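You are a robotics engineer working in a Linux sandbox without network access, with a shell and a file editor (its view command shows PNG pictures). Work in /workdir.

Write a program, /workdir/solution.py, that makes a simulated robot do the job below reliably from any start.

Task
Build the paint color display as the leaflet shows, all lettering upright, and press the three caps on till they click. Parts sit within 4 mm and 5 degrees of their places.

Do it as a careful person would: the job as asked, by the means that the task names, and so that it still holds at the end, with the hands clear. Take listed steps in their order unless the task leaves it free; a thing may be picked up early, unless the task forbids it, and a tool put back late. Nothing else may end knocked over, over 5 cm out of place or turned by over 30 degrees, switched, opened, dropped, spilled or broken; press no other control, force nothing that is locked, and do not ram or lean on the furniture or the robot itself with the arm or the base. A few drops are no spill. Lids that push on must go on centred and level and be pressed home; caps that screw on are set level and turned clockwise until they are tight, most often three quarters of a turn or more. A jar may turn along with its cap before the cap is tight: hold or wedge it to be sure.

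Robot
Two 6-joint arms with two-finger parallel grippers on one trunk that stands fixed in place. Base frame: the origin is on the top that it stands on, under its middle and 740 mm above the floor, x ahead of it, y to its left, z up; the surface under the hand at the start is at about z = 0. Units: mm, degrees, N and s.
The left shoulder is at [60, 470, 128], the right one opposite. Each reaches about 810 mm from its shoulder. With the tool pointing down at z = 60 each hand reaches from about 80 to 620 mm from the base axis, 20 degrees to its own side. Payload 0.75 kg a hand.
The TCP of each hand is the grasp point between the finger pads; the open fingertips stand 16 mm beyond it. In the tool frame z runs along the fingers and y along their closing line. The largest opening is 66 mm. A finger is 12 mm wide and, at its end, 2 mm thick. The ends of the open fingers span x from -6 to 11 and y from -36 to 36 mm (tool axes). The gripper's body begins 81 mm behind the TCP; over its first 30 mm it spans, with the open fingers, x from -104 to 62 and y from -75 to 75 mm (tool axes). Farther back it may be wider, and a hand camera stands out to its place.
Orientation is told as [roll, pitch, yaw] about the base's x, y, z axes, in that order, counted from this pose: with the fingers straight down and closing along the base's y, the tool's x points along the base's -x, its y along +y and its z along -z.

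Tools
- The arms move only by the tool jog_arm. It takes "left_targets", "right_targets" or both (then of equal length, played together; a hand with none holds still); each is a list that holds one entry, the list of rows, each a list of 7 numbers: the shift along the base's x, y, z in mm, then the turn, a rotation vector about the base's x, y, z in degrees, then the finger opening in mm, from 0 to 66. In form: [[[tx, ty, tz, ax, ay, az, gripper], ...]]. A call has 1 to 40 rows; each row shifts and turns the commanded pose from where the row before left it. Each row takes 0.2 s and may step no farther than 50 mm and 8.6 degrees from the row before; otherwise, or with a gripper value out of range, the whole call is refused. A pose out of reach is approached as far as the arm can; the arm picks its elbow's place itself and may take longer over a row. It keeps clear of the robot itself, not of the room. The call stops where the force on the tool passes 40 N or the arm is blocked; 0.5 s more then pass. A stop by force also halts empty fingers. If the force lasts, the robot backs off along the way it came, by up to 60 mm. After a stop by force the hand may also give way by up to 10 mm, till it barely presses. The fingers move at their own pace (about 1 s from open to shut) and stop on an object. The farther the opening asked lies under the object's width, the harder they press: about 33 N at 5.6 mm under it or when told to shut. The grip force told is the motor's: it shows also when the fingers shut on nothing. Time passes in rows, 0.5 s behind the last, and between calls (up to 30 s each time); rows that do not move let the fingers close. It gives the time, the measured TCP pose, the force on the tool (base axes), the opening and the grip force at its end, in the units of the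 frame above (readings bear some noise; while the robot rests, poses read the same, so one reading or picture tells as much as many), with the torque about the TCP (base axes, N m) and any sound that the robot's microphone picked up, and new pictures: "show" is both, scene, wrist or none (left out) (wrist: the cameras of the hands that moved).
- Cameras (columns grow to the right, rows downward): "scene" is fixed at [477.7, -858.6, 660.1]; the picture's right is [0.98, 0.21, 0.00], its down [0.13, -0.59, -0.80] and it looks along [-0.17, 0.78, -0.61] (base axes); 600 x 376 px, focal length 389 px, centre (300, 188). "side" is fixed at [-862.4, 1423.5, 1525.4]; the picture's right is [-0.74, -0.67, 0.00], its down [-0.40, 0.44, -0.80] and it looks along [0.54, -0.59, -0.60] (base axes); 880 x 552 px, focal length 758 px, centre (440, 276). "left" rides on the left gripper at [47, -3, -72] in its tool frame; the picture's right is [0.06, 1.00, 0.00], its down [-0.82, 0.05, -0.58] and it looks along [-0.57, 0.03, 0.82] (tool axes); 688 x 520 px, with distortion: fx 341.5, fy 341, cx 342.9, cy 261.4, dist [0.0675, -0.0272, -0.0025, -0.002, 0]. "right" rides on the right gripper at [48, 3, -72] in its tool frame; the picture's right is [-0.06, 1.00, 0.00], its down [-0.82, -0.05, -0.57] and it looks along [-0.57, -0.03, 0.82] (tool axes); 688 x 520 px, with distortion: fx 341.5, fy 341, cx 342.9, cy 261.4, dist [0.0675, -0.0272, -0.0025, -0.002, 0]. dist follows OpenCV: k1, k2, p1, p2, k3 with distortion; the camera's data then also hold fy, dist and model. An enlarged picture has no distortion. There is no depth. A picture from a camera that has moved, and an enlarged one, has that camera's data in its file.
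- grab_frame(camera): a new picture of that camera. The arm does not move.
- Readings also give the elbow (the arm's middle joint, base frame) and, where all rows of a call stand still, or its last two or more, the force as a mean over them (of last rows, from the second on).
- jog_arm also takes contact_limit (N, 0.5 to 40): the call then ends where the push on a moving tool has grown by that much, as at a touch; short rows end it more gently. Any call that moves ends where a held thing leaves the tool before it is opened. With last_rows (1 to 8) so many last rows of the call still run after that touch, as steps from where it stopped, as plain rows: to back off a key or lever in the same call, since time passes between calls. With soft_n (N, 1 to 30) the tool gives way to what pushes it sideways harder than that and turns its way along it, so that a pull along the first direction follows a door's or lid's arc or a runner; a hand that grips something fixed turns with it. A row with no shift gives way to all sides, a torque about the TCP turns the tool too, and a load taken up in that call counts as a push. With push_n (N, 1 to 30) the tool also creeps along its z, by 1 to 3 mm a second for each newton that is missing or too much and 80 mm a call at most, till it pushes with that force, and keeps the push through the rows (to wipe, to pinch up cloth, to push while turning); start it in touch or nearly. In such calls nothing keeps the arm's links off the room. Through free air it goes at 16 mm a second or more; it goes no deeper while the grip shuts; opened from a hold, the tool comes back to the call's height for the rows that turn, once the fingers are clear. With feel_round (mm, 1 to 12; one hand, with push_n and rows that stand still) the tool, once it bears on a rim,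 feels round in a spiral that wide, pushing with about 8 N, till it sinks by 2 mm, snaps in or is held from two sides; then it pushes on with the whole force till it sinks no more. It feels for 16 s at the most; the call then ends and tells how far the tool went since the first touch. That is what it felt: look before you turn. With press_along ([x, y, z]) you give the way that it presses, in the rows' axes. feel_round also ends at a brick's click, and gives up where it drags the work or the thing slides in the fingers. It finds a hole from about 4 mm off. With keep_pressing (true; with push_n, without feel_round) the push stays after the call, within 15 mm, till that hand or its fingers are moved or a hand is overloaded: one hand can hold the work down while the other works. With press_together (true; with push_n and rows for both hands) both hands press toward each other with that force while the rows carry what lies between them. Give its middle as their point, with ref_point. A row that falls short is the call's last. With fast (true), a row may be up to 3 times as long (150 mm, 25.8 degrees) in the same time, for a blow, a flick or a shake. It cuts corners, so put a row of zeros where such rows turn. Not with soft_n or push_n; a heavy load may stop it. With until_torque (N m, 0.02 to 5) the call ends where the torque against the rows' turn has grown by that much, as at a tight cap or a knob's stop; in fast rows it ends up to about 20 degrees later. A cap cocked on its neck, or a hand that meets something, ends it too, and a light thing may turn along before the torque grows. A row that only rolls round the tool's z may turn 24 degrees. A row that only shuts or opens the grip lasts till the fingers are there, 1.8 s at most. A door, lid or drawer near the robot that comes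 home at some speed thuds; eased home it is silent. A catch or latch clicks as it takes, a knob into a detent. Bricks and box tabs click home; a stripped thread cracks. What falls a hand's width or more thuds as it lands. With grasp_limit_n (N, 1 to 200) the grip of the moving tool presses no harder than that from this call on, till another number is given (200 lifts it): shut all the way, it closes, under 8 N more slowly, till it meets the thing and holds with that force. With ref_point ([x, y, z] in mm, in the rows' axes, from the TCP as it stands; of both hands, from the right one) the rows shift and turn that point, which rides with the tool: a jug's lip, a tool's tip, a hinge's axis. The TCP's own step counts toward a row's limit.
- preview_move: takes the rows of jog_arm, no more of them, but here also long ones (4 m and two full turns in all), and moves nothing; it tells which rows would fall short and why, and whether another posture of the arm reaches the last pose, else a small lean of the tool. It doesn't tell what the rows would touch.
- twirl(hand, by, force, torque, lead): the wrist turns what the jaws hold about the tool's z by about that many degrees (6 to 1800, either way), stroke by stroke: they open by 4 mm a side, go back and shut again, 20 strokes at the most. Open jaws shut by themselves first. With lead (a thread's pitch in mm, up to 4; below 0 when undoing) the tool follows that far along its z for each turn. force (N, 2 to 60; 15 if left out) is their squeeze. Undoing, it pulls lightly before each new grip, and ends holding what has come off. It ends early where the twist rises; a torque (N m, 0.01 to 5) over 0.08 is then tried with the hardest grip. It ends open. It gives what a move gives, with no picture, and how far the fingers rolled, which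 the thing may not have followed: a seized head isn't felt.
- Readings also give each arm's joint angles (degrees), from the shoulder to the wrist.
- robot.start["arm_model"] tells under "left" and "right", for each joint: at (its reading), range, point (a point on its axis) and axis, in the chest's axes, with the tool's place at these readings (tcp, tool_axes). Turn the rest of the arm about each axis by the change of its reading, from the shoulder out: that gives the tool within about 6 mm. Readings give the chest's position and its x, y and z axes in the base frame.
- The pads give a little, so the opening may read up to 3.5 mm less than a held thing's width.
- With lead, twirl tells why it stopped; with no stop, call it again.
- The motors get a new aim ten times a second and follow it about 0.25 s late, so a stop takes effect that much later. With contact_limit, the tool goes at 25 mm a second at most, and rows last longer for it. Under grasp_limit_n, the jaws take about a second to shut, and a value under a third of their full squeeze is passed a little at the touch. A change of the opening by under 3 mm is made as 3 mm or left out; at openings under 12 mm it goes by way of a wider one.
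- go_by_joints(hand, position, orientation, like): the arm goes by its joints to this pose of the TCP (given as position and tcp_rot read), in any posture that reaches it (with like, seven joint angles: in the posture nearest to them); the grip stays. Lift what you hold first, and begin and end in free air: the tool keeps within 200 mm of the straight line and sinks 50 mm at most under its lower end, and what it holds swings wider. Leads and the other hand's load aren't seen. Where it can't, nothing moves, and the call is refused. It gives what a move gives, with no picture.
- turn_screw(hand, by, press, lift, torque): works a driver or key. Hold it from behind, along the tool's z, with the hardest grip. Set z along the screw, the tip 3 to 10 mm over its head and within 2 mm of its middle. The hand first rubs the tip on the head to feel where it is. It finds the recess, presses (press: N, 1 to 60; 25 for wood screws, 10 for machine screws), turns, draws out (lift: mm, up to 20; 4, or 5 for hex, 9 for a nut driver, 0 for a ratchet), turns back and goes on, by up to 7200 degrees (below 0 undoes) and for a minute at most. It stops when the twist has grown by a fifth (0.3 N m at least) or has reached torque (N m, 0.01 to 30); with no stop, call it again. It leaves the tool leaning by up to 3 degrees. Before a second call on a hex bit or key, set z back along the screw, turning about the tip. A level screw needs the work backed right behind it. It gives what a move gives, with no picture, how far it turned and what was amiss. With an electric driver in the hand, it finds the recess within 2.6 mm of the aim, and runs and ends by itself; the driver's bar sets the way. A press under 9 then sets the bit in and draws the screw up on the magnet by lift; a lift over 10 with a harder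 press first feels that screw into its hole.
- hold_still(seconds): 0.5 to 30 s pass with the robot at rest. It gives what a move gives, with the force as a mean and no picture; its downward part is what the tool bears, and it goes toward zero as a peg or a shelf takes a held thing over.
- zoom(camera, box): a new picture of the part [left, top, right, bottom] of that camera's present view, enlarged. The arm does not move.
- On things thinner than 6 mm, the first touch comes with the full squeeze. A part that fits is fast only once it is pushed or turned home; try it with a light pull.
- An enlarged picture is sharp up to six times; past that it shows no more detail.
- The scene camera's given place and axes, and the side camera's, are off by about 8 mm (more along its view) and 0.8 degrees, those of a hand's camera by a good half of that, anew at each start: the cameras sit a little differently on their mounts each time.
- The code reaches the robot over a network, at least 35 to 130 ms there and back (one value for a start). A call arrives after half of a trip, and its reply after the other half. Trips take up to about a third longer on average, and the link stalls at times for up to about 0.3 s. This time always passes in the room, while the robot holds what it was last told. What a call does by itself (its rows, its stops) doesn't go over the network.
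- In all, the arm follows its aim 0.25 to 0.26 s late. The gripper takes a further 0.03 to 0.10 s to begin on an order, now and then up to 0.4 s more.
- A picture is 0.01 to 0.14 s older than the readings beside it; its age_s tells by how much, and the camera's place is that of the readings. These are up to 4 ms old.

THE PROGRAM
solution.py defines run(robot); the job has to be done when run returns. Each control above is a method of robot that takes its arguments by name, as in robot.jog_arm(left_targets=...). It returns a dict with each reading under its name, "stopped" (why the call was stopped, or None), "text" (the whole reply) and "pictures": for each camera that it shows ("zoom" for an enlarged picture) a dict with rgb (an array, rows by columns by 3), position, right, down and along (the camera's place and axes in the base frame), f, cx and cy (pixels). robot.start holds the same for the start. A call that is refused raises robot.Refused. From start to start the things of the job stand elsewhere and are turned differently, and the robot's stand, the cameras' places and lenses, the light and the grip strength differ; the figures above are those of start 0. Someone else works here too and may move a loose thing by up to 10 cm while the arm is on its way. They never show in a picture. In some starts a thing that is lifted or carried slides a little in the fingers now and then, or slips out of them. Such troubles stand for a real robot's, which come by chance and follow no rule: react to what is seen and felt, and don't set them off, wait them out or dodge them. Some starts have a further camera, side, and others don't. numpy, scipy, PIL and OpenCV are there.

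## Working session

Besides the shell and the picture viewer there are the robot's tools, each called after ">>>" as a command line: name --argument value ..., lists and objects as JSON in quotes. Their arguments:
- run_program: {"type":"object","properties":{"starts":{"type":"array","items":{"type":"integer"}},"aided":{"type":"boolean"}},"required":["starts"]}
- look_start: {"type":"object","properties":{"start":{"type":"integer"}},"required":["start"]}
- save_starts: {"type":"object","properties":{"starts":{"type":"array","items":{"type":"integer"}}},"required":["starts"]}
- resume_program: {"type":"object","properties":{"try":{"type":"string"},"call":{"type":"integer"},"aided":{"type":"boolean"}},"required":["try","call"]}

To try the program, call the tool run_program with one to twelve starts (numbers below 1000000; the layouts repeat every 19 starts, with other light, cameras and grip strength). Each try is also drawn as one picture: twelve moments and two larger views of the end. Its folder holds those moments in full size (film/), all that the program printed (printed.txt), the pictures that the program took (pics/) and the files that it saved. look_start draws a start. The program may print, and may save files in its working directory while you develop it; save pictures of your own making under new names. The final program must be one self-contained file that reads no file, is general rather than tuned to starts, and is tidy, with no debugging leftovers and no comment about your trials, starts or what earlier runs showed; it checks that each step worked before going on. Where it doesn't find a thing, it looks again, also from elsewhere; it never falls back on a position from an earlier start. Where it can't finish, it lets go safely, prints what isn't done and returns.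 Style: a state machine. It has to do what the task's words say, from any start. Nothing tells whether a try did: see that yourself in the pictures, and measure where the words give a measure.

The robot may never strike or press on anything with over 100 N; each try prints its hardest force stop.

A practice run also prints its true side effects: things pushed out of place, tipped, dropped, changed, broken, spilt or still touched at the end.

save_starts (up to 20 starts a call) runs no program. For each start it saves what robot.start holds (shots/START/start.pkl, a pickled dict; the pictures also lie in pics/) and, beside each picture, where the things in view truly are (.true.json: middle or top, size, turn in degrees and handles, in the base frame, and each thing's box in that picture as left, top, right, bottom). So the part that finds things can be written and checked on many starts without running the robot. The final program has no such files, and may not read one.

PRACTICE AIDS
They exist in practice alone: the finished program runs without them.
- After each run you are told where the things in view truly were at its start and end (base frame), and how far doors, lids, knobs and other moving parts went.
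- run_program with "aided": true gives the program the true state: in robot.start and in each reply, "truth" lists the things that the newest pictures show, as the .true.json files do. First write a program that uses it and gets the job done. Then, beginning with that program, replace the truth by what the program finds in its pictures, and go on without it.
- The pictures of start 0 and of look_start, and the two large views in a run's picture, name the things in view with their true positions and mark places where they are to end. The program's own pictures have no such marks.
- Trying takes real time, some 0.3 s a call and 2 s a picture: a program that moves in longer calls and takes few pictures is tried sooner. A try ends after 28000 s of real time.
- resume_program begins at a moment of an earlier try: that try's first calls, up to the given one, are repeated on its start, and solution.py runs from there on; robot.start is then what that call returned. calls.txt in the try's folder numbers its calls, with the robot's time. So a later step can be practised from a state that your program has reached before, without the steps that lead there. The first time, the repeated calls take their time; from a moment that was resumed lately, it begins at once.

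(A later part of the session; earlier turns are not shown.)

```bash
cd /workdir; cat src/00_head.py src/10_geometry.py src/30_shapes.py src/40_belief.py
```

```text
"""Builds the paint color display with two arms.

The readings of the arms are some millimetres and degrees off, so one Kalman filter holds the
errors of arms and cameras together with the poses of all things.  It is fed by fitting the
edges of the things' known shapes to pictures.  A state machine (class Job) takes the leaflet's
steps in their order: find the part, plan a grip, pick, hand over if need be, align under the
other hand's camera, insert, and check.  Lengths are in mm, angles in radians.
"""
import collections
import functools
import heapq
import itertools

import cv2
import numpy as np

HANDS = ("left", "right")
OTHER = {"left": "right", "right": "left"}
SIDE = {"left": 1, "right": -1}
X, Y, Z = np.eye(3)
DEG = np.pi / 180
OPEN = 66.0


class Setback(Exception):
    """A step did not work out; the state machine decides how to go on."""
# ---------------------------------------------------------------------------- geometry

def rot(vector):
    return cv2.Rodrigues(np.asarray(vector, float))[0]


def unrot(R):
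    """The rotation vector of R."""
    axis = np.array([R[2, 1] - R[1, 2], R[0, 2] - R[2, 0], R[1, 0] - R[0, 1]]) / 2
    sine, cosine = np.linalg.norm(axis), (np.trace(R) - 1) / 2
    if sine > 1e-6:
        return axis * np.arctan2(sine, cosine) / sine
    return axis if cosine > 0 else cv2.Rodrigues(R)[0].ravel()


def unit(v):
    return v / (np.linalg.norm(v, axis=-1, keepdims=True) + 1e-12)


def pose(R=None, p=(0, 0, 0)):
    T = np.eye(4)
    if R is not None:
        T[:3, :3] = R
    T[:3, 3] = p
    return T


def shift(p):
    return pose(None, p)


def turn(vector):
    return pose(rot(vector))


def inv(T):
    return pose(T[:3, :3].T, -T[:3, :3].T @ T[:3, 3])


def apply(T, points):
    return np.asarray(points) @ T[:3, :3].T + T[:3, 3]


def twist(x):
    """The pose of a shift x[:3] and a rotation vector x[3:]."""
    return pose(rot(x[3:]), x[:3])


def untwist(T):
    return np.r_[T[:3, 3], unrot(T[:3, :3])]


def adjoint(T):
    """Carries a small twist from the frame T to the frame that T is given in."""
    A = np.zeros((6, 6))
    A[:3, :3] = A[3:, 3:] = T[:3, :3]
    A[:3, 3:] = np.cross(T[:3, 3], T[:3, :3].T).T
    return A


def apart(A, B):
    """Distance and angle between two poses."""
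    x = untwist(inv(A) @ B)
    return np.linalg.norm(x[:3]), np.linalg.norm(x[3:])


def about_face(T):
    """A pose turned by half a turn about the vertical through its origin."""
    return pose(rot(Z * np.pi) @ T[:3, :3], T[:3, 3])


def spread(mm, degrees):
    """A pose's covariance from the deviations along and about its axes."""
    return np.diag(np.r_[np.ones(3) * mm, np.ones(3) * degrees * DEG] ** 2)


class Boxes:
    """Oriented boxes that stand for solids in the tests for clearance and for free sight."""

    def __init__(self, centre, axes, half):
        self.centre, self.axes, self.half = centre, axes, half

    @staticmethod
    def of(*spans):
        """Boxes along the axes, each given as (x0, x1, y0, y1, z0, z1)."""
        s = np.array(spans, float).reshape(-1, 3, 2)
        return Boxes(s.mean(2), np.tile(np.eye(3), (len(s), 1, 1)), abs(s[..., 1] - s[..., 0]) / 2)

    @staticmethod
    def join(groups):
        groups = list(groups) or [Boxes.of()]
        return Boxes(*(np.concatenate([getattr(g, field) for g in groups])
                       for field in ("centre", "axes", "half")))

    def at(self, T):
        return Boxes(apply(T, self.centre), T[:3, :3] @ self.axes, self.half)

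    def grown(self, margin):
        return Boxes(self.centre, self.axes, np.maximum(self.half + margin, 0.05))

    def reach(self):
        return (abs(self.axes) * self.half[:, None]).sum(2)

    def gap(self, other, most=30.0):
        """The least separation from the other boxes, up to `most`; negative where they overlap."""
        between = other.centre[None] - self.centre[:, None]
        i, j = np.nonzero((abs(between) < self.reach()[:, None] + other.reach()[None] + most).all(2))
        if not len(i):
            return most
        a, b = self.half[i], other.half[j]
        back = self.axes[i].transpose(0, 2, 1)
        R, t = back @ other.axes[j], (back @ between[i, j][..., None])[..., 0]
        A = abs(R)
        own = abs(t) - a - (A * b[:, None]).sum(2)
        theirs = abs((R * t[..., None]).sum(1)) - b - (A * a[..., None]).sum(1)
        u, v = [1, 2, 0], [2, 0, 1]
        crossed = (abs(t[:, v, None] * R[:, u] - t[:, u, None] * R[:, v])
                   - a[:, u, None] * A[:, v] - a[:, v, None] * A[:, u]
                   - b[:, None, u] * A[:, :, v] - b[:, None, v] * A[:, :, u])
        sine = np.sqrt(np.maximum(1 - R * R, 1e-9))
        crossed = np.where(sine > 0.02, crossed / sine, -np.inf).max((1, 2))
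        return min(most, np.maximum(np.maximum(own.max(1), theirs.max(1)), crossed).min())

    def hide(self, eye, points, slack=1.0):
        """Which points lie more than `slack` behind the surface of a box, seen from the eye."""
        low, high = np.minimum(points.min(0), eye), np.maximum(points.max(0), eye)
        near = (abs(self.centre - (low + high) / 2) < self.reach() + (high - low) / 2).all(1)
        axes, half = self.axes[near], self.half[near, None]
        origin = ((eye - self.centre[near])[:, None] @ axes)
        rays = points - eye
        step = unit(rays)[None] @ axes
        step = np.where(abs(step) < 1e-9, 1e-9, step)
        first, second = (-half - origin) / step, (half - origin) / step
        enter, leave = np.minimum(first, second).max(2), np.maximum(first, second).min(2)
        return ((enter < leave) & (enter > 0) & (enter < np.linalg.norm(rays, axis=1) - slack)).any(0)
# ---------------------------------------------------------------------------- shapes of the things

class Shape:
    """A thing's boxes, its straight edges, and the point clouds of its round pieces."""

    def __init__(self, size):
        self.size = np.array(size, float)
        self.spans, self.slanted, self.edges, self.rounds = [], [], [], []
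        self.mark = None

    def boxes(self):
        return Boxes.join([Boxes.of(*self.spans), *self.slanted])

    def skin(self):
        """Points spread over the surface, with normals as long as the area that each stands for."""
        rng, boxes, count = np.random.default_rng(0), self.mark or self.boxes, 240
        areas = 4 * boxes.half.prod(1)[:, None] / boxes.half
        k, face = np.divmod(rng.choice(areas.size, count, p=areas.ravel() / areas.sum()), 3)
        normals = np.eye(3)[face] * (1 if self.mark else rng.choice([-1, 1], (count, 1)))
        points = np.where(normals, normals, rng.uniform(-1, 1, (count, 3))) * np.maximum(boxes.half[k] - 0.5, 0)
        points, normals = ((boxes.axes[k] @ v[..., None])[..., 0] for v in (points, normals))
        if not self.edges:
            normals = unit(points)
            points = normals * (self.size / 2 - 1)
        return boxes.centre[k] + points, normals * 2 * areas.sum() / count

    def solid(self, *span):
        self.spans.append(span)
        return self

    def edge(self, start, end, normal, other_normal, bevel=0.0, doubt=0.1):
        self.edges.append(np.r_[start, end, normal, other_normal, bevel, doubt])
        return self

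    def block(self, *span, bevel=0.0, foot_bevel=0.0, foot_doubt=0.5):
        """A box with its twelve edges; shadows make the ones at its foot less certain."""
        ends = np.reshape(span, (3, 2)).astype(float)
        for along, i, j in itertools.product(range(3), (0, 1), (0, 1)):
            a, b = (along + 1) % 3, (along + 2) % 3
            start, end = ends[:, 0].copy(), ends[:, 1].copy()
            start[a] = end[a] = ends[a, i]
            start[b] = end[b] = ends[b, j]
            self.edge(start, end, np.eye(3)[a] * (2 * i - 1), np.eye(3)[b] * (2 * j - 1),
                      *((max(bevel, foot_bevel), foot_doubt) if end[2] == ends[2, 0] else (bevel, 0.1)))
        return self.solid(*span)

    def rim(self, corners, normal=Z, doubt=0.5):
        for start, end in zip(corners, np.roll(corners, -1, 0)):
            self.edge(start, end, normal, normal, 0.0, doubt)
        return self

    def slot(self, x, y, z, length, width):
        return self.rim(np.array([(x + a * length / 2, y + b * width / 2, z)
                                  for a, b in ((-1, -1), (1, -1), (1, 1), (-1, 1))]))

    def lathe(self, profile):
        """A convex piece turned about z from (radius, z) pairs."""
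        angles = np.arange(32) * np.pi / 16
        self.rounds.append(np.array([(r * np.cos(a), r * np.sin(a), z) for r, z in profile for a in angles]))
        return self

    def outline(self, eye, pitch):
        """Points, about `pitch` apart, on the edges that face the eye.

        Each row holds the point, the edge's direction, the way out of the silhouette (zero on
        an inner edge), the edge's number and its doubt in mm.
        """
        rows = []
        for number, edge in enumerate(self.edges):
            start, end, n1, n2 = edge[:12].reshape(4, 3)
            sight = unit(eye - (start + end) / 2)
            facing = (n1 @ sight > 0.03, n2 @ sight > 0.03)
            if not any(facing):
                continue
            along, out, inset = unit(end - start), np.zeros(3), (n1 + n2) / 2
            if not all(facing):
                out = unit(np.cross(along, sight))
                out *= np.sign(out @ inset)
                inset = n2 if out @ n1 > out @ n2 else n1
            count = int(np.clip(np.linalg.norm(end - start) / pitch, 1, 40))
            points = start + np.outer((np.arange(count) + 1) / (count + 1), end - start) - inset * edge[12]
            rows.append(np.c_[points, np.tile(np.r_[along, out, number, edge[13]], (count, 1))])
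        for number, cloud in enumerate(self.rounds):
            sight = unit(cloud.mean(0) - eye)
            across = np.linalg.svd(sight[None])[2][1:]
            flat = (cloud - eye) @ across.T / ((cloud - eye) @ sight)[:, None] * 1000
            hull = cloud[cv2.convexHull(flat.astype(np.float32), returnPoints=False).ravel()]
            hull = np.vstack([hull, hull[:1]])
            way = np.r_[0, np.cumsum(np.linalg.norm(np.diff(hull @ across.T, axis=0), axis=1))]
            count = int(np.clip(2 * way[-1] / pitch, 16, 48))
            stations = (np.arange(count)[:, None] + [0.2, 0.5, 0.8]) * way[-1] / count
            before, points, after = np.array([np.interp(stations, way, c) for c in hull.T]).transpose(2, 1, 0)
            along = unit((after - before) @ across.T @ across)
            out = np.cross(along, sight)
            out *= np.sign(((points - cloud.mean(0)) * out).sum(1))[:, None]
            numbers = len(self.edges) + 4 * number + np.arange(count) * 4 // count
            rows.append(np.c_[points, along, out, numbers, np.full(count, 0.15)])
        return np.vstack(rows) if rows else np.zeros((0, 11))


# Origins lie in the middle of each thing, with x along its length and z up.
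POST_PITCH, POST_ROW, SLOT_ROW, SLOT_DEPTH, PLINTH_TOP = 100.0, 14.0, -32.0, 10.0, 17.0
TENON, POST_BODY, PIN = 23.0, 130.0, 23.0
POST_FOOT = TENON - 88.0
POST_TOP = POST_FOOT + POST_BODY
HOLDER_PITCH, HOLDER_ROW, HOLDER_TOP = 66.0, 24.0, 14.4
TRAY_SLOTS = [(108.0 * i, 42.0 * j) for i in (-0.5, 0.5) for j in (-1.5, -0.5, 0.5, 1.5)]
TRAY_FLOOR = 6.0
SHEET, PLAN_HEIGHT = turn(X * 60 * DEG), 43.5


def plank_shape(length, thickness, height):
    return Shape((length, thickness, height)).block(
        -length / 2, length / 2, -thickness / 2, thickness / 2, -height / 2, height / 2, bevel=0.8, foot_doubt=0.3)


def plinth_shape():
    shape = Shape((270, 100, 34)).block(-135, 135, -50, 50, -17, 17, foot_doubt=1.0)
    for k in (-1, 0, 1):
        shape.slot(k * POST_PITCH, POST_ROW, 16.2, 18.6, 12.6)
    return shape.slot(0, SLOT_ROW, 16.2, 122, 9.6)


def holder_shape():
    shape = Shape((190, 100, 2 * HOLDER_TOP)).block(-95, 95, -50, 50, -HOLDER_TOP, HOLDER_TOP, foot_doubt=1.0)
    return shape.slot(0, -28, HOLDER_TOP - 0.8, 122, 9.6)


def tray_shape():
    shape = Shape((220, 164, 16)).block(-110, 110, -82, 82, -8, 8, foot_doubt=1.0)
    for x, y in TRAY_SLOTS:
        shape.slot(x, y, 7.2, 90.4, 11.2)
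    return shape


def post_shape():
    shape = Shape((24, 22, 176))
    shape.block(-12, 12, -11, -5.7, POST_FOOT, POST_TOP, bevel=0.2, foot_doubt=0.3)
    shape.block(-12, 12, 5.7, 11, POST_FOOT, POST_TOP, bevel=0.2, foot_doubt=0.3)
    shape.edges = [edge for edge in shape.edges if 11 in abs(edge[[1, 4]])]
    shape.solid(-5.5, 5.5, -5.7, 5.7, POST_FOOT, POST_TOP)
    shape.block(-9, 9, -6, 6, -88, POST_FOOT, foot_bevel=1.8)
    shape.solid(-3.5, 3.5, -3.5, 3.5, POST_TOP, 88)
    return shape.lathe([(4, POST_TOP), (4, 82), (3, 86), (1.5, 88)])


def rail_shape():
    return Shape((240, 28, 12)).block(-120, 120, -14, 14, -6, 6, foot_doubt=0.3)


def cap_shape():
    return Shape((23, 23, 23)).solid(-10, 10, -10, 10, -11.5, 11.5).lathe(
        [(9, -11.5), (11.5, -7.4), (11.5, 3.5), (8.6, 9.3), (3.5, 11.5)])


def leaflet_shape():
    """The sheet on its easel, from the middle of its dark plan view, by which it is found."""
    shape = Shape((138, 25, 44))
    for x0, x1, y0, y1 in ((-336, 84, -44.7, 257.3), (-69, 69, -25.2, 25.2)):
        corners = apply(SHEET, [(x0, y0, 0), (x1, y0, 0), (x1, y1, 0), (x0, y1, 0)])
        shape.rim(corners, SHEET[:3, 2], doubt=1.0)
    shape.solid(-336, 84, -18, 168, -PLAN_HEIGHT, 4 - PLAN_HEIGHT)
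    for z in np.arange(0, 201, 40):
        shape.solid(-326, 74, z * 0.577 + 6, 163, z - 40, z)
    shape.slanted.append(Boxes.of((-336, 84, -44.7, 257.3, -4, -0.5)).at(SHEET))
    shape.mark = Boxes.of((-69, 69, -25.2, 25.2, -0.1, 0.1)).at(SHEET)
    return shape


def fingers_shape():
    """The edges of the open fingers that stand out in their own hand's picture."""
    shape = Shape((12, 66, 60))
    for mirror, (start, end, out) in itertools.product(np.array([(1, 1, 1), (1, -1, 1)]), (
            ((-3.77, 33.34, 14), (-19.9, 37.92, -30), -X), ((-2, 33.44, 16.56), (6.5, 33.44, 16.56), Z - Y),
            ((7.71, 34.33, 14), (13.32, 47.6, -15), X))):
        shape.edge(start * mirror, end * mirror, -Z, Z + 0.3 * out * mirror)
    return shape


SHAPES = {"plinth": plinth_shape(), "holder": holder_shape(), "tray": tray_shape(), "leaflet": leaflet_shape(),
          "post": post_shape(), "rail": rail_shape(), "cap": cap_shape(), "fingers": fingers_shape(),
          "slat": plank_shape(88, 10, 32), "sign": plank_shape(120, 8, 32)}
# ---------------------------------------------------------------------------- belief

class Frame:
    """A pose relative to a parent frame, with its six places in the filter's state."""

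    def __init__(self, name, parent, local, index, kind=None):
        self.name, self.parent, self.local, self.index, self.kind = name, parent, local, index, kind
        self.shape = SHAPES.get(kind)
        self.known, self.width = False, 0.0    # the width is the fingers' opening while they hold it


class Belief:
    """A Kalman filter over the errors of arms and cameras and the poses of the things.

    A parent is None (the table), a hand's name (its tool) or another frame.  Each joint is off
    by a fixed offset, a sag under its load, and a drift that fades as the arm moves on.
    """

    OFFSET = np.array([1.2, 1.2, 1.2, 3.5, 3.0, 3.0]) * DEG
    SAG = np.array([0.0, 0.3, 0.3, 0.4, 0.4, 0.0]) * DEG
    DRIFT = np.array([0.08, 0.08, 0.1, 0.2, 0.2, 0.2]) * DEG

    def __init__(self, start):
        self.P, self.surveyed = np.zeros((0, 0)), False
        self.things, self.base, self.camera, self.mount, self.fingers = [], {}, {}, {}, {}
        self.error, self.error_index, self.joints, self.opening = {}, {}, {}, {}
        for hand in HANDS:
            tool = read_tool(start, hand)
            self.joints[hand], self.opening[hand] = read_joints(start, hand), start[hand + "_gripper_width"]
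            self.error[hand] = np.zeros((3, 6))
            self.error_index[hand] = self._extend(np.diag(np.r_[self.OFFSET, self.SAG, self.DRIFT] ** 2))
            self.base[hand] = self._frame(hand, None, shift(SHOULDER[hand]), spread(1.5, 0.15))
            self.mount[hand] = inv(tool) @ read_camera(start["pictures"][hand])
            self.camera[hand] = self._frame(hand, hand, self.mount[hand], spread([3.5, 3.5, 7], 0.4))
            self.fingers[hand] = self._frame(hand, hand, np.eye(4), spread(0.3, 0.15), "fingers")
        for name, picture in start["pictures"].items():
            if name in ("scene", "side"):
                self.camera[name] = self._frame(name, None, read_camera(picture), spread([8, 8, 16], 0.8))

    def _extend(self, covariance):
        index = slice(len(self.P), len(self.P) + len(covariance))
        self.P = np.pad(self.P, (0, len(covariance)))
        self.P[index, index] = covariance
        return index

    def _frame(self, name, parent, local, covariance, kind=None):
        return Frame(name, parent, local, self._extend(covariance), kind)

    def add(self, name, kind):
        self.things.append(self._frame(name, None, np.eye(4), spread(1.0, 1.0), kind))
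        return self.things[-1]

    def take_joints(self, hand, q):
        """Takes new joint readings; the drift of each joint fades with the way gone."""
        way = abs(q - self.joints[hand])
        keep = np.exp(-(way + 0.3 * way.max()) / 0.6 - 0.002)
        index = np.arange(len(self.P))[self.error_index[hand]][12:]
        self.error[hand][2] *= keep
        self.P[index] *= keep[:, None]
        self.P[:, index] *= keep
        self.P[index, index] += (1 - keep ** 2) * self.DRIFT ** 2
        self.joints[hand] = q

    @staticmethod
    def _loads(hand, q):
        _, _, tool, axes, points = links(hand, q)
        levers = np.cross(apply(tool, Z * -100) - points, -Z)
        return (levers * axes).sum(1) / [1, 400, 300, 100, 100, 1]

    def joint_error(self, hand, q):
        offset, sag, drift = self.error[hand]
        return offset + sag * self._loads(hand, q) + drift

    def true_links(self, hand, q=None):
        """As links(), with the errors known so far."""
        q = self.joints[hand] if q is None else q
        B = self.base[hand].local @ shift(-SHOULDER[hand])
        upper, fore, tool, axes, points = links(hand, q + self.joint_error(hand, q))
        return B @ upper, B @ fore, B @ tool, axes @ B[:3, :3].T, apply(B, points)

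    def tool(self, hand, q=None):
        return self.true_links(hand, q)[2]

    def joints_for(self, hand, T):
        """The joint readings at which the tool truly has the pose T, or None."""
        q = inverse(hand, shift(SHOULDER[hand]) @ inv(self.base[hand].local) @ T)
        return None if q is None else q - self.joint_error(hand, q - self.error[hand][0])

    def where(self, frame):
        if frame is None:
            return np.eye(4)
        return self.tool(frame) if frame in HANDS else self.where(frame.parent) @ frame.local

    def _jacobian(self, frame):
        """How the state moves a frame, as a twist in the table's axes."""
        if frame is None:
            return np.zeros((6, len(self.P)))
        if frame in HANDS:
            axes, points = self.true_links(frame)[3:]
            columns = np.c_[np.cross(points, axes), axes].T
            J = self._jacobian(self.base[frame])
            J[:, self.error_index[frame]] = np.c_[columns, columns * self._loads(frame, self.joints[frame]), columns]
            return J
        J = self._jacobian(frame.parent)
        J[:, frame.index] = adjoint(self.where(frame))
        return J

    def relative(self, frame, origin):
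        """A frame's pose seen from another, and how the state moves it along its own axes."""
        T = self.where(frame)
        return inv(self.where(origin)) @ T, adjoint(inv(T)) @ (self._jacobian(frame) - self._jacobian(origin))

    def doubt(self, frame, origin):
        J = self.relative(frame, origin)[1]
        return J @ self.P @ J.T

    def put(self, thing, parent, local, covariance):
        """Forgets what was known of a thing and gives it a new pose."""
        self.P[thing.index] = self.P[:, thing.index] = 0
        self.P[thing.index, thing.index] = covariance
        thing.parent, thing.local, thing.known = parent, local, True

    def turn_round(self, thing, T):
        """Turns a thing by T into another pose in which it looks much the same."""
        A = adjoint(inv(T))
        self.P[thing.index] = A @ self.P[thing.index]
        self.P[:, thing.index] = self.P[:, thing.index] @ A.T
        thing.local = thing.local @ T

    def lose(self, thing):
        """Forgets where a thing is; its last pose stays as a hint for the search."""
        thing.parent, thing.local, thing.known = None, self.where(thing), False

    def loosen(self, thing, covariance):
        self.P[thing.index, thing.index] += covariance

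    def correct(self, frame, origin, seen, information):
        """Takes in a fit: `seen` is the best relative pose given the prior and a picture."""
        for _ in range(3):
            T, J = self.relative(frame, origin)
            PJ = self.P @ J.T
            self._step(PJ @ np.linalg.solve(J @ PJ, untwist(inv(T) @ seen)))
        self.P -= PJ @ np.linalg.solve(information @ J @ PJ + np.eye(6), information) @ PJ.T
        self.P = (self.P + self.P.T) / 2

    def constrain(self, frame, origin, T, covariance):
        """Takes in that a relative pose is T, to within a covariance."""
        expected, prior = self.relative(frame, origin)[0], self.doubt(frame, origin)
        x = prior @ np.linalg.solve(prior + covariance, untwist(inv(expected) @ T))
        self.correct(frame, origin, expected @ twist(x), np.linalg.inv(covariance))

    def _step(self, dx):
        for hand in HANDS:
            self.error[hand] += dx[self.error_index[hand]].reshape(3, 6)
        for frame in [*self.base.values(), *self.camera.values(), *self.fingers.values(), *self.things]:
            frame.local = frame.local @ twist(dx[frame.index])

    def arm_boxes(self, hand, q=None, opening=None):
        upper, fore, tool = self.true_links(hand, q)[:3]
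        gripper = gripper_boxes(self.opening[hand] if opening is None else opening)
        return Boxes.join([UPPER_BOX.at(upper), FORE_BOX.at(fore), gripper.at(tool)])

    def thing_boxes(self, without=()):
        return Boxes.join(thing.shape.boxes.at(self.where(thing))
                          for thing in self.things if thing.known and thing not in without)

    def screens(self, camera, thing):
        """All that may hide a thing from a camera."""
        if thing.kind == "fingers":
            return Boxes.of()
        arms = [finger_boxes(self.opening[hand]).at(self.tool(hand)) if hand == camera
                else self.arm_boxes(hand) for hand in HANDS]
        return Boxes.join([self.thing_boxes([thing]), MAST, ARM_FEET, *arms])
```

```bash
cd /workdir; cat src/50_vision.py src/55_finding.py
```

```text
# ---------------------------------------------------------------------------- fitting edges

class View:
    """A picture, freed of distortion."""

    def __init__(self, camera, picture):
        self.camera, self.f = camera, picture["f"]
        self.centre = np.array([picture["cx"], picture["cy"]])
        self.rgb = np.ascontiguousarray(picture["rgb"])
        self.size = np.array(self.rgb.shape[1::-1])
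        self.valid = np.ones(self.rgb.shape[:2], np.uint8)
        if picture.get("dist") is not None:
            K = np.array([[self.f, 0, self.centre[0]], [0, self.f, self.centre[1]], [0, 0, 1]])
            lens = K.copy()
            lens[1, 1] = picture.get("fy", self.f)
            dist = np.asarray(picture["dist"], float)
            self.rgb, self.valid = (cv2.undistort(image, lens, dist, None, K) for image in (self.rgb, self.valid))
        self.valid = cv2.erode(self.valid, np.ones((7, 7)), borderValue=0) > 0
        self.tones = cv2.GaussianBlur(np.sqrt(self.rgb.astype(np.float32) + 8), (0, 0), 0.7)
        red, green, blue = cv2.split(np.log(cv2.GaussianBlur(self.rgb.astype(np.float32), (0, 0), 1.0) + 4))
        self.tints = cv2.merge([red - green, blue - green, (red + green + blue) / 3])

    def pixels(self, points):
        """Where points, given in the camera's frame, lie in the picture."""
        return points[..., :2] / np.maximum(points[..., 2:], 1.0) * self.f + self.centre

    def rays(self, pixels):
        flat = (np.asarray(pixels, float) - self.centre) / self.f
        return np.concatenate([flat, np.ones(flat.shape[:-1] + (1,))], -1)

    def read(self, image, pixels):
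        """The image's values at the nearest pixels."""
        u, v = np.moveaxis(np.clip(pixels + 0.5, 0, self.size - 1).astype(int), -1, 0)
        return image[v, u]

    def steps(self, pixels, normals, reach, count):
        """The strongest steps of colour along each normal: their offsets and strengths."""
        across, along = np.arange(-reach - 2, reach + 3), np.arange(-2, 3) * 1.2
        grid = (pixels[:, None, None] + across[:, None, None] * normals[:, None, None]
                + along[:, None] * (normals[:, None, None, ::-1] * [1, -1]))
        grid = grid.reshape(len(pixels), -1, 2).astype(np.float32)
        profile = cv2.remap(self.tones, grid, None, cv2.INTER_LINEAR, borderMode=cv2.BORDER_REPLICATE)
        profile = profile.reshape(len(pixels), len(across), len(along), 3).mean(2)
        slope = np.linalg.norm(profile[:, 2:] - profile[:, :-2], axis=2)
        before, here, after = slope[:, :-2], slope[:, 1:-1], slope[:, 2:]
        peaks = np.where((here >= before) & (here > after), here, 0)
        exact = np.clip((before - after) / np.minimum(2 * (before - 2 * here + after), -1e-6), -0.5, 0.5)
        best = np.argsort(-peaks, 1)[:, :count]
        return best - reach + np.take_along_axis(exact, best, 1), np.take_along_axis(peaks, best, 1)


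class Fit:
    """Fits a thing's edges to a view.  Poses are those of the thing in the camera's frame."""

    def __init__(self, scan, thing, slack=0.0):
        belief, view, self.slack = scan.belief, scan.view, slack
        self.belief, self.view, self.thing, self.mask = belief, view, thing, scan.mask(thing)
        self.camera = belief.camera[view.camera]
        self.expected = belief.relative(thing, self.camera)[0]
        self.prior = belief.doubt(thing, self.camera) + slack
        self.screens = belief.screens(view.camera, thing).at(inv(belief.where(self.camera))).grown(0.5)
        self.pose, self.information, self.support, self.count = self.expected, None, 0.0, 0
        self.filled = self.shown = 1.0

    def _sample(self):
        """Lays points on the visible edges, with their normals in the picture and the Jacobian."""
        view, T, shape = self.view, self.pose, self.thing.shape
        scale = view.f / max(np.linalg.norm(T[:3, 3]), 80.0)
        eye = inv(T)[:3, 3]
        rows = shape.outline(eye, max(5 / scale, 2.0))
        points = apply(T, rows[:, :3])
        pixels = view.pixels(points)
        keep = (points[:, 2] > 25) & view.read(view.valid, pixels)
        if keep.any():
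            keep[keep] = ~(self.screens.hide(np.zeros(3), points[keep], 2.5)
                           | shape.boxes.grown(-0.9).hide(eye, rows[keep, :3]) & bool(shape.edges))
        tangents = view.pixels(points + 0.1 * rows[:, 3:6] @ T[:3, :3].T) - pixels
        keep &= np.linalg.norm(tangents, axis=1) > 0.025 * scale
        rows, points, self.pixels = rows[keep], points[keep], pixels[keep]
        self.normals = unit(tangents[keep])[:, ::-1] * [1, -1]
        slope = np.c_[self.normals, -(self.normals * points[:, :2]).sum(1) / points[:, 2]]
        slope = (slope * view.f / points[:, 2:]) @ T[:3, :3]
        self.J = np.c_[slope, np.cross(rows[:, :3], slope)]
        self.outward = np.sign((slope * rows[:, 6:9]).sum(1))
        self.edge = rows[:, 9].astype(int)
        self.bias = np.hypot(0.25, rows[:, 10] * view.f / points[:, 2])
        self.count = len(rows)
        return self.count >= 10

    def _likeness(self, offsets):
        """How well the colours on both sides of each step suit the edge, from 0 to 1."""
        sides = offsets[..., None] + [-4, -2, 2, 4]
        own = self.view.read(self.mask, self.pixels[:, None, None] + sides[..., None] * self.normals[:, None, None])
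        before, after, outward = own[..., :2].mean(2), own[..., 2:].mean(2), self.outward[:, None]
        return np.where(outward, np.maximum(outward * (before - after), 0), np.minimum(before, after))

    def _search(self, covariance, starts, rng):
        """Moves the pose to where most edge points meet a step, trying from many starts."""
        extent = np.sqrt(((self.J @ covariance) * self.J).sum(1))
        reach = int(np.clip(3 * np.percentile(extent, 92) + 3, 4, 90))
        offsets, strength = self.view.steps(self.pixels, self.normals, reach, 3 if reach < 12 else 6)
        clear = np.clip((strength - 0.12) / 0.5, 0, 1) ** 0.7 * (0.8 + 0.2 * np.minimum(strength / 3, 1))
        worth = clear * (0.35 + 0.65 * self._likeness(offsets))
        x = rng.multivariate_normal(np.zeros(6), covariance, starts, method="cholesky") * 1.2
        x[0] = 0
        stiffness, pull = np.linalg.inv(self.prior), untwist(inv(self.pose) @ self.expected)
        share = np.bincount(self.edge)[self.edge]
        outer = (self.J[:, :, None] * self.J[:, None]).reshape(-1, 36)
        for width in np.geomspace(max(reach / 6, 1.2), 0.7, 7):
            miss = offsets[None] - (x @ self.J.T)[..., None]
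            match = worth / (1 + miss ** 2 / (width ** 2 + 2 * self.bias[:, None] ** 2)) ** 2
            choice = match.argmax(2)[..., None]
            match, miss = (np.take_along_axis(a, choice, 2)[..., 0] for a in (match, miss))
            weight = match / (0.3 * width ** 2 + 0.5 * share * self.bias ** 2)
            information = (weight @ outer).reshape(-1, 6, 6)
            force = (weight * miss) @ self.J + (pull - x) @ stiffness
            x += np.linalg.solve(information + stiffness, force[..., None])[..., 0]
        score = (match / np.sqrt(share)).sum(1) - 0.25 * (((x - pull) @ stiffness) * (x - pull)).sum(1)
        best = score.argmax()
        self.pose, self.information = self.pose @ twist(x[best]), information[best]
        self.miss = miss[best]
        self.match = (clear / (1 + (offsets - (self.J @ x[best])[:, None]) ** 2
                               / (0.8 + 2 * self.bias[:, None] ** 2)) ** 2).max(1)
        self.support = self.match.mean()

    def vagueness(self):
        """By how many pixels the thing's edges may be off; None if they are out of sight."""
        return np.median(np.sqrt(((self.J @ self.prior) * self.J).sum(1))) if self._sample() else None

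    def run(self, start=None):
        """Searches round the expected pose, or near a given one; returns the edges' support."""
        rng, covariance = np.random.default_rng(0), self.prior
        if start is not None:
            sight = np.r_[unit(inv(start)[:3, 3]), 0, 0, 0]
            near = spread(1.5 + 0.04 * self.thing.shape.size, 3.0) + np.outer(sight, sight) * 15 ** 2
            gain = near @ np.linalg.inv(near + self.prior)
            self.pose, covariance = start @ twist(gain @ untwist(inv(start) @ self.expected)), near - gain @ near
        for starts, narrowing in ((120, 1.0), (30, 0.1), (10, 0.01), (1, 1e-4)):
            if not self._sample():
                self.support = 0.0
                break
            self._search((covariance + covariance.T) * narrowing / 2 + spread(1e-3, 1e-3), starts, rng)
        return self.support

    @property
    def surprise(self):
        """How far the fit lies from the expected pose, in standard deviations."""
        x = untwist(inv(self.expected) @ self.pose)
        return np.sqrt(x @ np.linalg.solve(self.prior, x))

    @property
    def posterior(self):
        return np.linalg.inv(self.information + np.linalg.inv(self.prior))

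    @property
    def merit(self):
        return self.support * self.filled ** 2 * np.sqrt(self.count) - 0.1 * self.surprise ** 2

    def accept(self):
        self.belief.loosen(self.thing, self.slack)
        self.belief.correct(self.thing, self.camera, self.pose, self.information)
# ---------------------------------------------------------------------------- finding things by colour

# Log ratios red/green and blue/green and log brightness, against the table's: means, deviations.
COLOURS = {"table": (0.0, 0.0, -0.1, 0.022, 0.025, 0.25), "red": (0.72, 0.06, -0.7, 0.17, 0.05, 0.35),
           "black": (-0.07, 0.16, -1.1, 0.05, 0.08, 0.35), "orange": (0.5, -0.58, -0.45, 0.07, 0.11, 0.35),
           "blue": (-0.43, 0.4, -0.45, 0.12, 0.08, 0.35), "yellow": (0.1, -0.78, -0.3, 0.05, 0.16, 0.35),
           "green": (-0.38, -0.28, -0.5, 0.1, 0.07, 0.35), "white": (-0.07, 0.11, 0.2, 0.025, 0.03, 0.3),
           "pink": (0.28, 0.21, -0.05, 0.06, 0.045, 0.35), "cream": (-0.01, -0.095, 0.05, 0.022, 0.033, 0.33),
           "pale": (0.09, -0.135, -0.05, 0.025, 0.03, 0.27), "dark": (0.19, -0.1, -0.75, 0.08, 0.12, 0.33)}
PAINT = {"leaflet": ["dark"], "tray": ["pale", "cream"], "holder": ["pale", "cream"], "plinth": ["dark"],
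         "post": ["dark"], "rail": ["dark"], "sign": ["cream"], "cap": ["white"], "fingers": ["black"]}

# The ways in which each kind can rest on the table, and how closely it then keeps to them.
FLAT, HALF_TURN = turn(X * 90 * DEG), turn(Z * np.pi)
RESTS = {"leaflet": [shift(Z * PLAN_HEIGHT)], "tray": [shift(Z * 8)], "holder": [shift(Z * HOLDER_TOP)],
         "plinth": [shift(Z * 17)], "rail": [shift(Z * 6)], "cap": [shift(Z * 11.5)],
         "post": [shift(Z * 88), shift(Z * 11) @ FLAT, shift(Z * 12) @ turn(Y * 90 * DEG)],
         "slat": [shift(Z * 18), shift(Z * 5) @ FLAT], "sign": [shift(Z * 20), shift(Z * 6) @ FLAT]}
LEVEL, PROPPED = spread([60, 60, 0.3], [0.1, 0.1, 30]), spread([60, 60, 7], [3, 3, 30])
RESTING = {"slat": PROPPED, "sign": PROPPED, "post": PROPPED, "cap": spread([60, 60, 0.5], 0.1)}
SOLITARY, LETTERED = ("slat", "sign", "cap"), ("slat", "sign")
ZONE = np.array([[-20, -640], [700, 640]])


def in_own_axes(covariance, T):
    """A covariance along the axes that T is given in, turned to T's own axes."""
    A = adjoint(pose(T[:3, :3].T))
    return A @ covariance @ A.T


def table_tint(belief, view):
    """The most common tint where a view should show the table; None if it shows too little."""
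    grid = np.c_[np.random.default_rng(0).uniform([0, -600], [520, 600], (6000, 2)), np.zeros(6000)]
    points = apply(inv(belief.where(belief.camera[view.camera])), grid)
    pixels = view.pixels(points)
    seen = view.read(view.tints, pixels[(points[:, 2] > 30) & view.read(view.valid, pixels)])
    if len(seen) < 300:
        return None
    seen = seen[seen[:, 2] > np.percentile(seen[:, 2], 75) - 0.4]
    tint = np.median(seen, 0)
    for width in (0.06, 0.04, 0.03):
        near = np.linalg.norm(seen[:, :2] - tint[:2], axis=1) < width
        tint = np.median(seen[near], 0) if near.any() else tint
    return tint


class Scan:
    """A view's pixels, sorted by colour."""

    def __init__(self, belief, view, table):
        self.belief, self.view = belief, view
        tints = view.tints - table.astype(np.float32)
        costs = [((tints - model[:3]) / model[3:]) ** 2 @ np.ones(3, np.float32) + 2 * np.log(model[3:]).sum()
                 for model in np.array(list(COLOURS.values()), np.float32)]
        self.labels = np.argmin(costs, 0)
        self.blind = self._mask(["black"]) | ~view.valid

    @property
    def eye(self):
        return self.belief.where(self.belief.camera[self.view.camera])

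    def _mask(self, colours):
        return np.isin(list(COLOURS), colours)[self.labels] & self.view.valid

    def mask(self, thing):
        return self._mask(PAINT.get(thing.kind, [thing.name]))

    def _cover(self, shape, poses, votes):
        """For each pose, the votes of the pixels that the shape covers, and their number."""
        points, normals = shape.skin
        poses = inv(self.eye) @ poses
        R = poses[:, :3, :3].transpose(0, 2, 1)
        points = points @ R + poses[:, None, :3, 3]
        depth = np.maximum(points[..., 2], 30)
        area = np.maximum(-((normals @ R) * points).sum(2), 0) * self.view.f ** 2 / depth ** 3
        return (area * self.view.read(votes, self.view.pixels(points))).sum(1), area.sum(1)

    def fill(self, thing, T):
        """The share of a thing's visible surface that has its colour, and the visible share."""
        points, normals = thing.shape.skin
        points = apply(T, points)
        area = np.maximum((unit(self.eye[:3, 3] - points) * (normals @ T[:3, :3].T)).sum(1), 0)
        pixels = self.view.pixels(apply(inv(self.eye), points))
        coloured = self.view.read(self.mask(thing), pixels)
        shown = (coloured | ~self.view.read(self.blind, pixels)) & ~self.belief.screens(
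            self.view.camera, thing).hide(self.eye[:3, 3], points, 3.0)
        return area @ (coloured & shown) / (area @ shown + 1e-9), area @ shown / area.sum()

    def lettering(self, thing):
        """1 if a part's lettering shows upright, -1 if upside down, 0 if it cannot be made out.

        The lettering is a band of fine contrast that lies toward the upper edge of either face.
        """
        T, view = self.belief.where(thing), self.view
        eye = apply(inv(T), self.eye[:3, 3])
        x, z = np.meshgrid(np.arange(-32, 32, 0.4), [-6, -5, -4, -3, 3, 4, 5, 6])
        points = apply(T, np.c_[x.ravel(), np.full(x.size, np.sign(eye[1]) * thing.shape.size[1] / 2), z.ravel()])
        pixels = view.pixels(apply(inv(self.eye), points))
        hidden = self.belief.screens(view.camera, thing).grown(3).hide(self.eye[:3, 3], points, 5.0)
        usable = (view.read(view.valid, pixels) & ~hidden).reshape(x.shape).all(0)
        usable = usable[1:] & usable[:-1]
        if abs(unit(eye)[1]) < 0.4 or usable.mean() < 0.3 or view.f / np.linalg.norm(eye) < 2:
            return 0
        tones = cv2.remap(view.tones, pixels.reshape(*x.shape, 2).astype(np.float32), None, cv2.INTER_LINEAR)
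        lower, upper = (np.diff(tones.mean(2))[:, usable] ** 2).reshape(2, -1).mean(1) + 1e-3
        return int(upper > 3 * lower) - int(lower > 3 * upper)

    def candidates(self, thing):
        """Where the thing would match a patch of its colour: overlap, pose as seen and as at rest."""
        rng, eye, found = np.random.default_rng(0), self.eye[:3, 3], []
        screens = self.belief.screens(self.view.camera, thing).grown(3)
        mask = cv2.morphologyEx(self.mask(thing).astype(np.uint8), cv2.MORPH_OPEN, np.ones((2, 2)))
        votes = np.where(mask, 1.0, 0.85 * self.blind - 1.0)
        _, patches, stats, _ = cv2.connectedComponentsWithStats(mask)
        for patch in np.flatnonzero(stats[:, 4] > 25)[1:]:
            rays = self.view.rays(rng.choice(np.argwhere(patches == patch), 60)[:, ::-1]) @ self.eye[:3, :3].T
            for rest in RESTS[thing.kind]:
                depth = (rest[2, 3] - eye[2]) / np.minimum(rays[:, 2], -0.05)
                places = eye + rays * depth[:, None]
                places = places[((places[:, :2] > ZONE[0]) & (places[:, :2] < ZONE[1])).all(1)]
                extent = np.sort(thing.shape.size) * self.view.f / np.median(depth)
                if len(places) and stats[patch, 4] > 0.25 * extent[0] * extent[2]:
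                    places = places[~screens.hide(eye, places, 8.0)]
                    if len(places) >= 6:
                        total, area, *poses = self._climb(thing, rest, places, votes, rng)
                        if total > 0.45 * max(area, stats[patch, 4] * (thing.kind in SOLITARY)):
                            found.append((total / max(area, stats[patch, 4]), *poses))
        return sorted(found, key=lambda entry: -entry[0])[:5]

    def _climb(self, thing, rest, places, votes, rng):
        """Searches place, heading and range for the most votes; gives votes, area and poses."""
        trials = np.array([(x, y, yaw, 0) for x, y, _ in places[:25]
                           for yaw in (np.arange(12) + rng.uniform()) * 30 * DEG])
        for width in np.geomspace(0.12, 0.01, 7):
            cosine, sine = np.cos(trials[:, 2]), np.sin(trials[:, 2])
            poses = np.tile(np.eye(4), (len(trials), 1, 1))
            poses[:, :2, :2] = np.array([[cosine, -sine], [sine, cosine]]).transpose(2, 0, 1)
            poses[:, :2, 3] = trials[:, :2]
            poses = poses @ rest
            poses[:, :3, 3] += unit(self.eye[:3, 3] - poses[:, :3, 3]) * 25 * np.tanh(trials[:, 3:])
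            total, area = self._cover(thing.shape, poses, votes)
            best = np.argsort(-total)[:6]
            steps = rng.normal(0, width, (120, 4)) * [*[thing.shape.size.max()] * 2, 2.0, 6.0]
            trials = np.vstack([trials[best], trials[best].repeat(20, 0) + steps * rng.integers(0, 2, (120, 4))])
        T = poses[best[0]]
        sight = T[:3, 3] - self.eye[:3, 3]
        return total[best[0]], area[best[0]], T, shift(sight * (rest[2, 3] - T[2, 3]) / sight[2]) @ T
```

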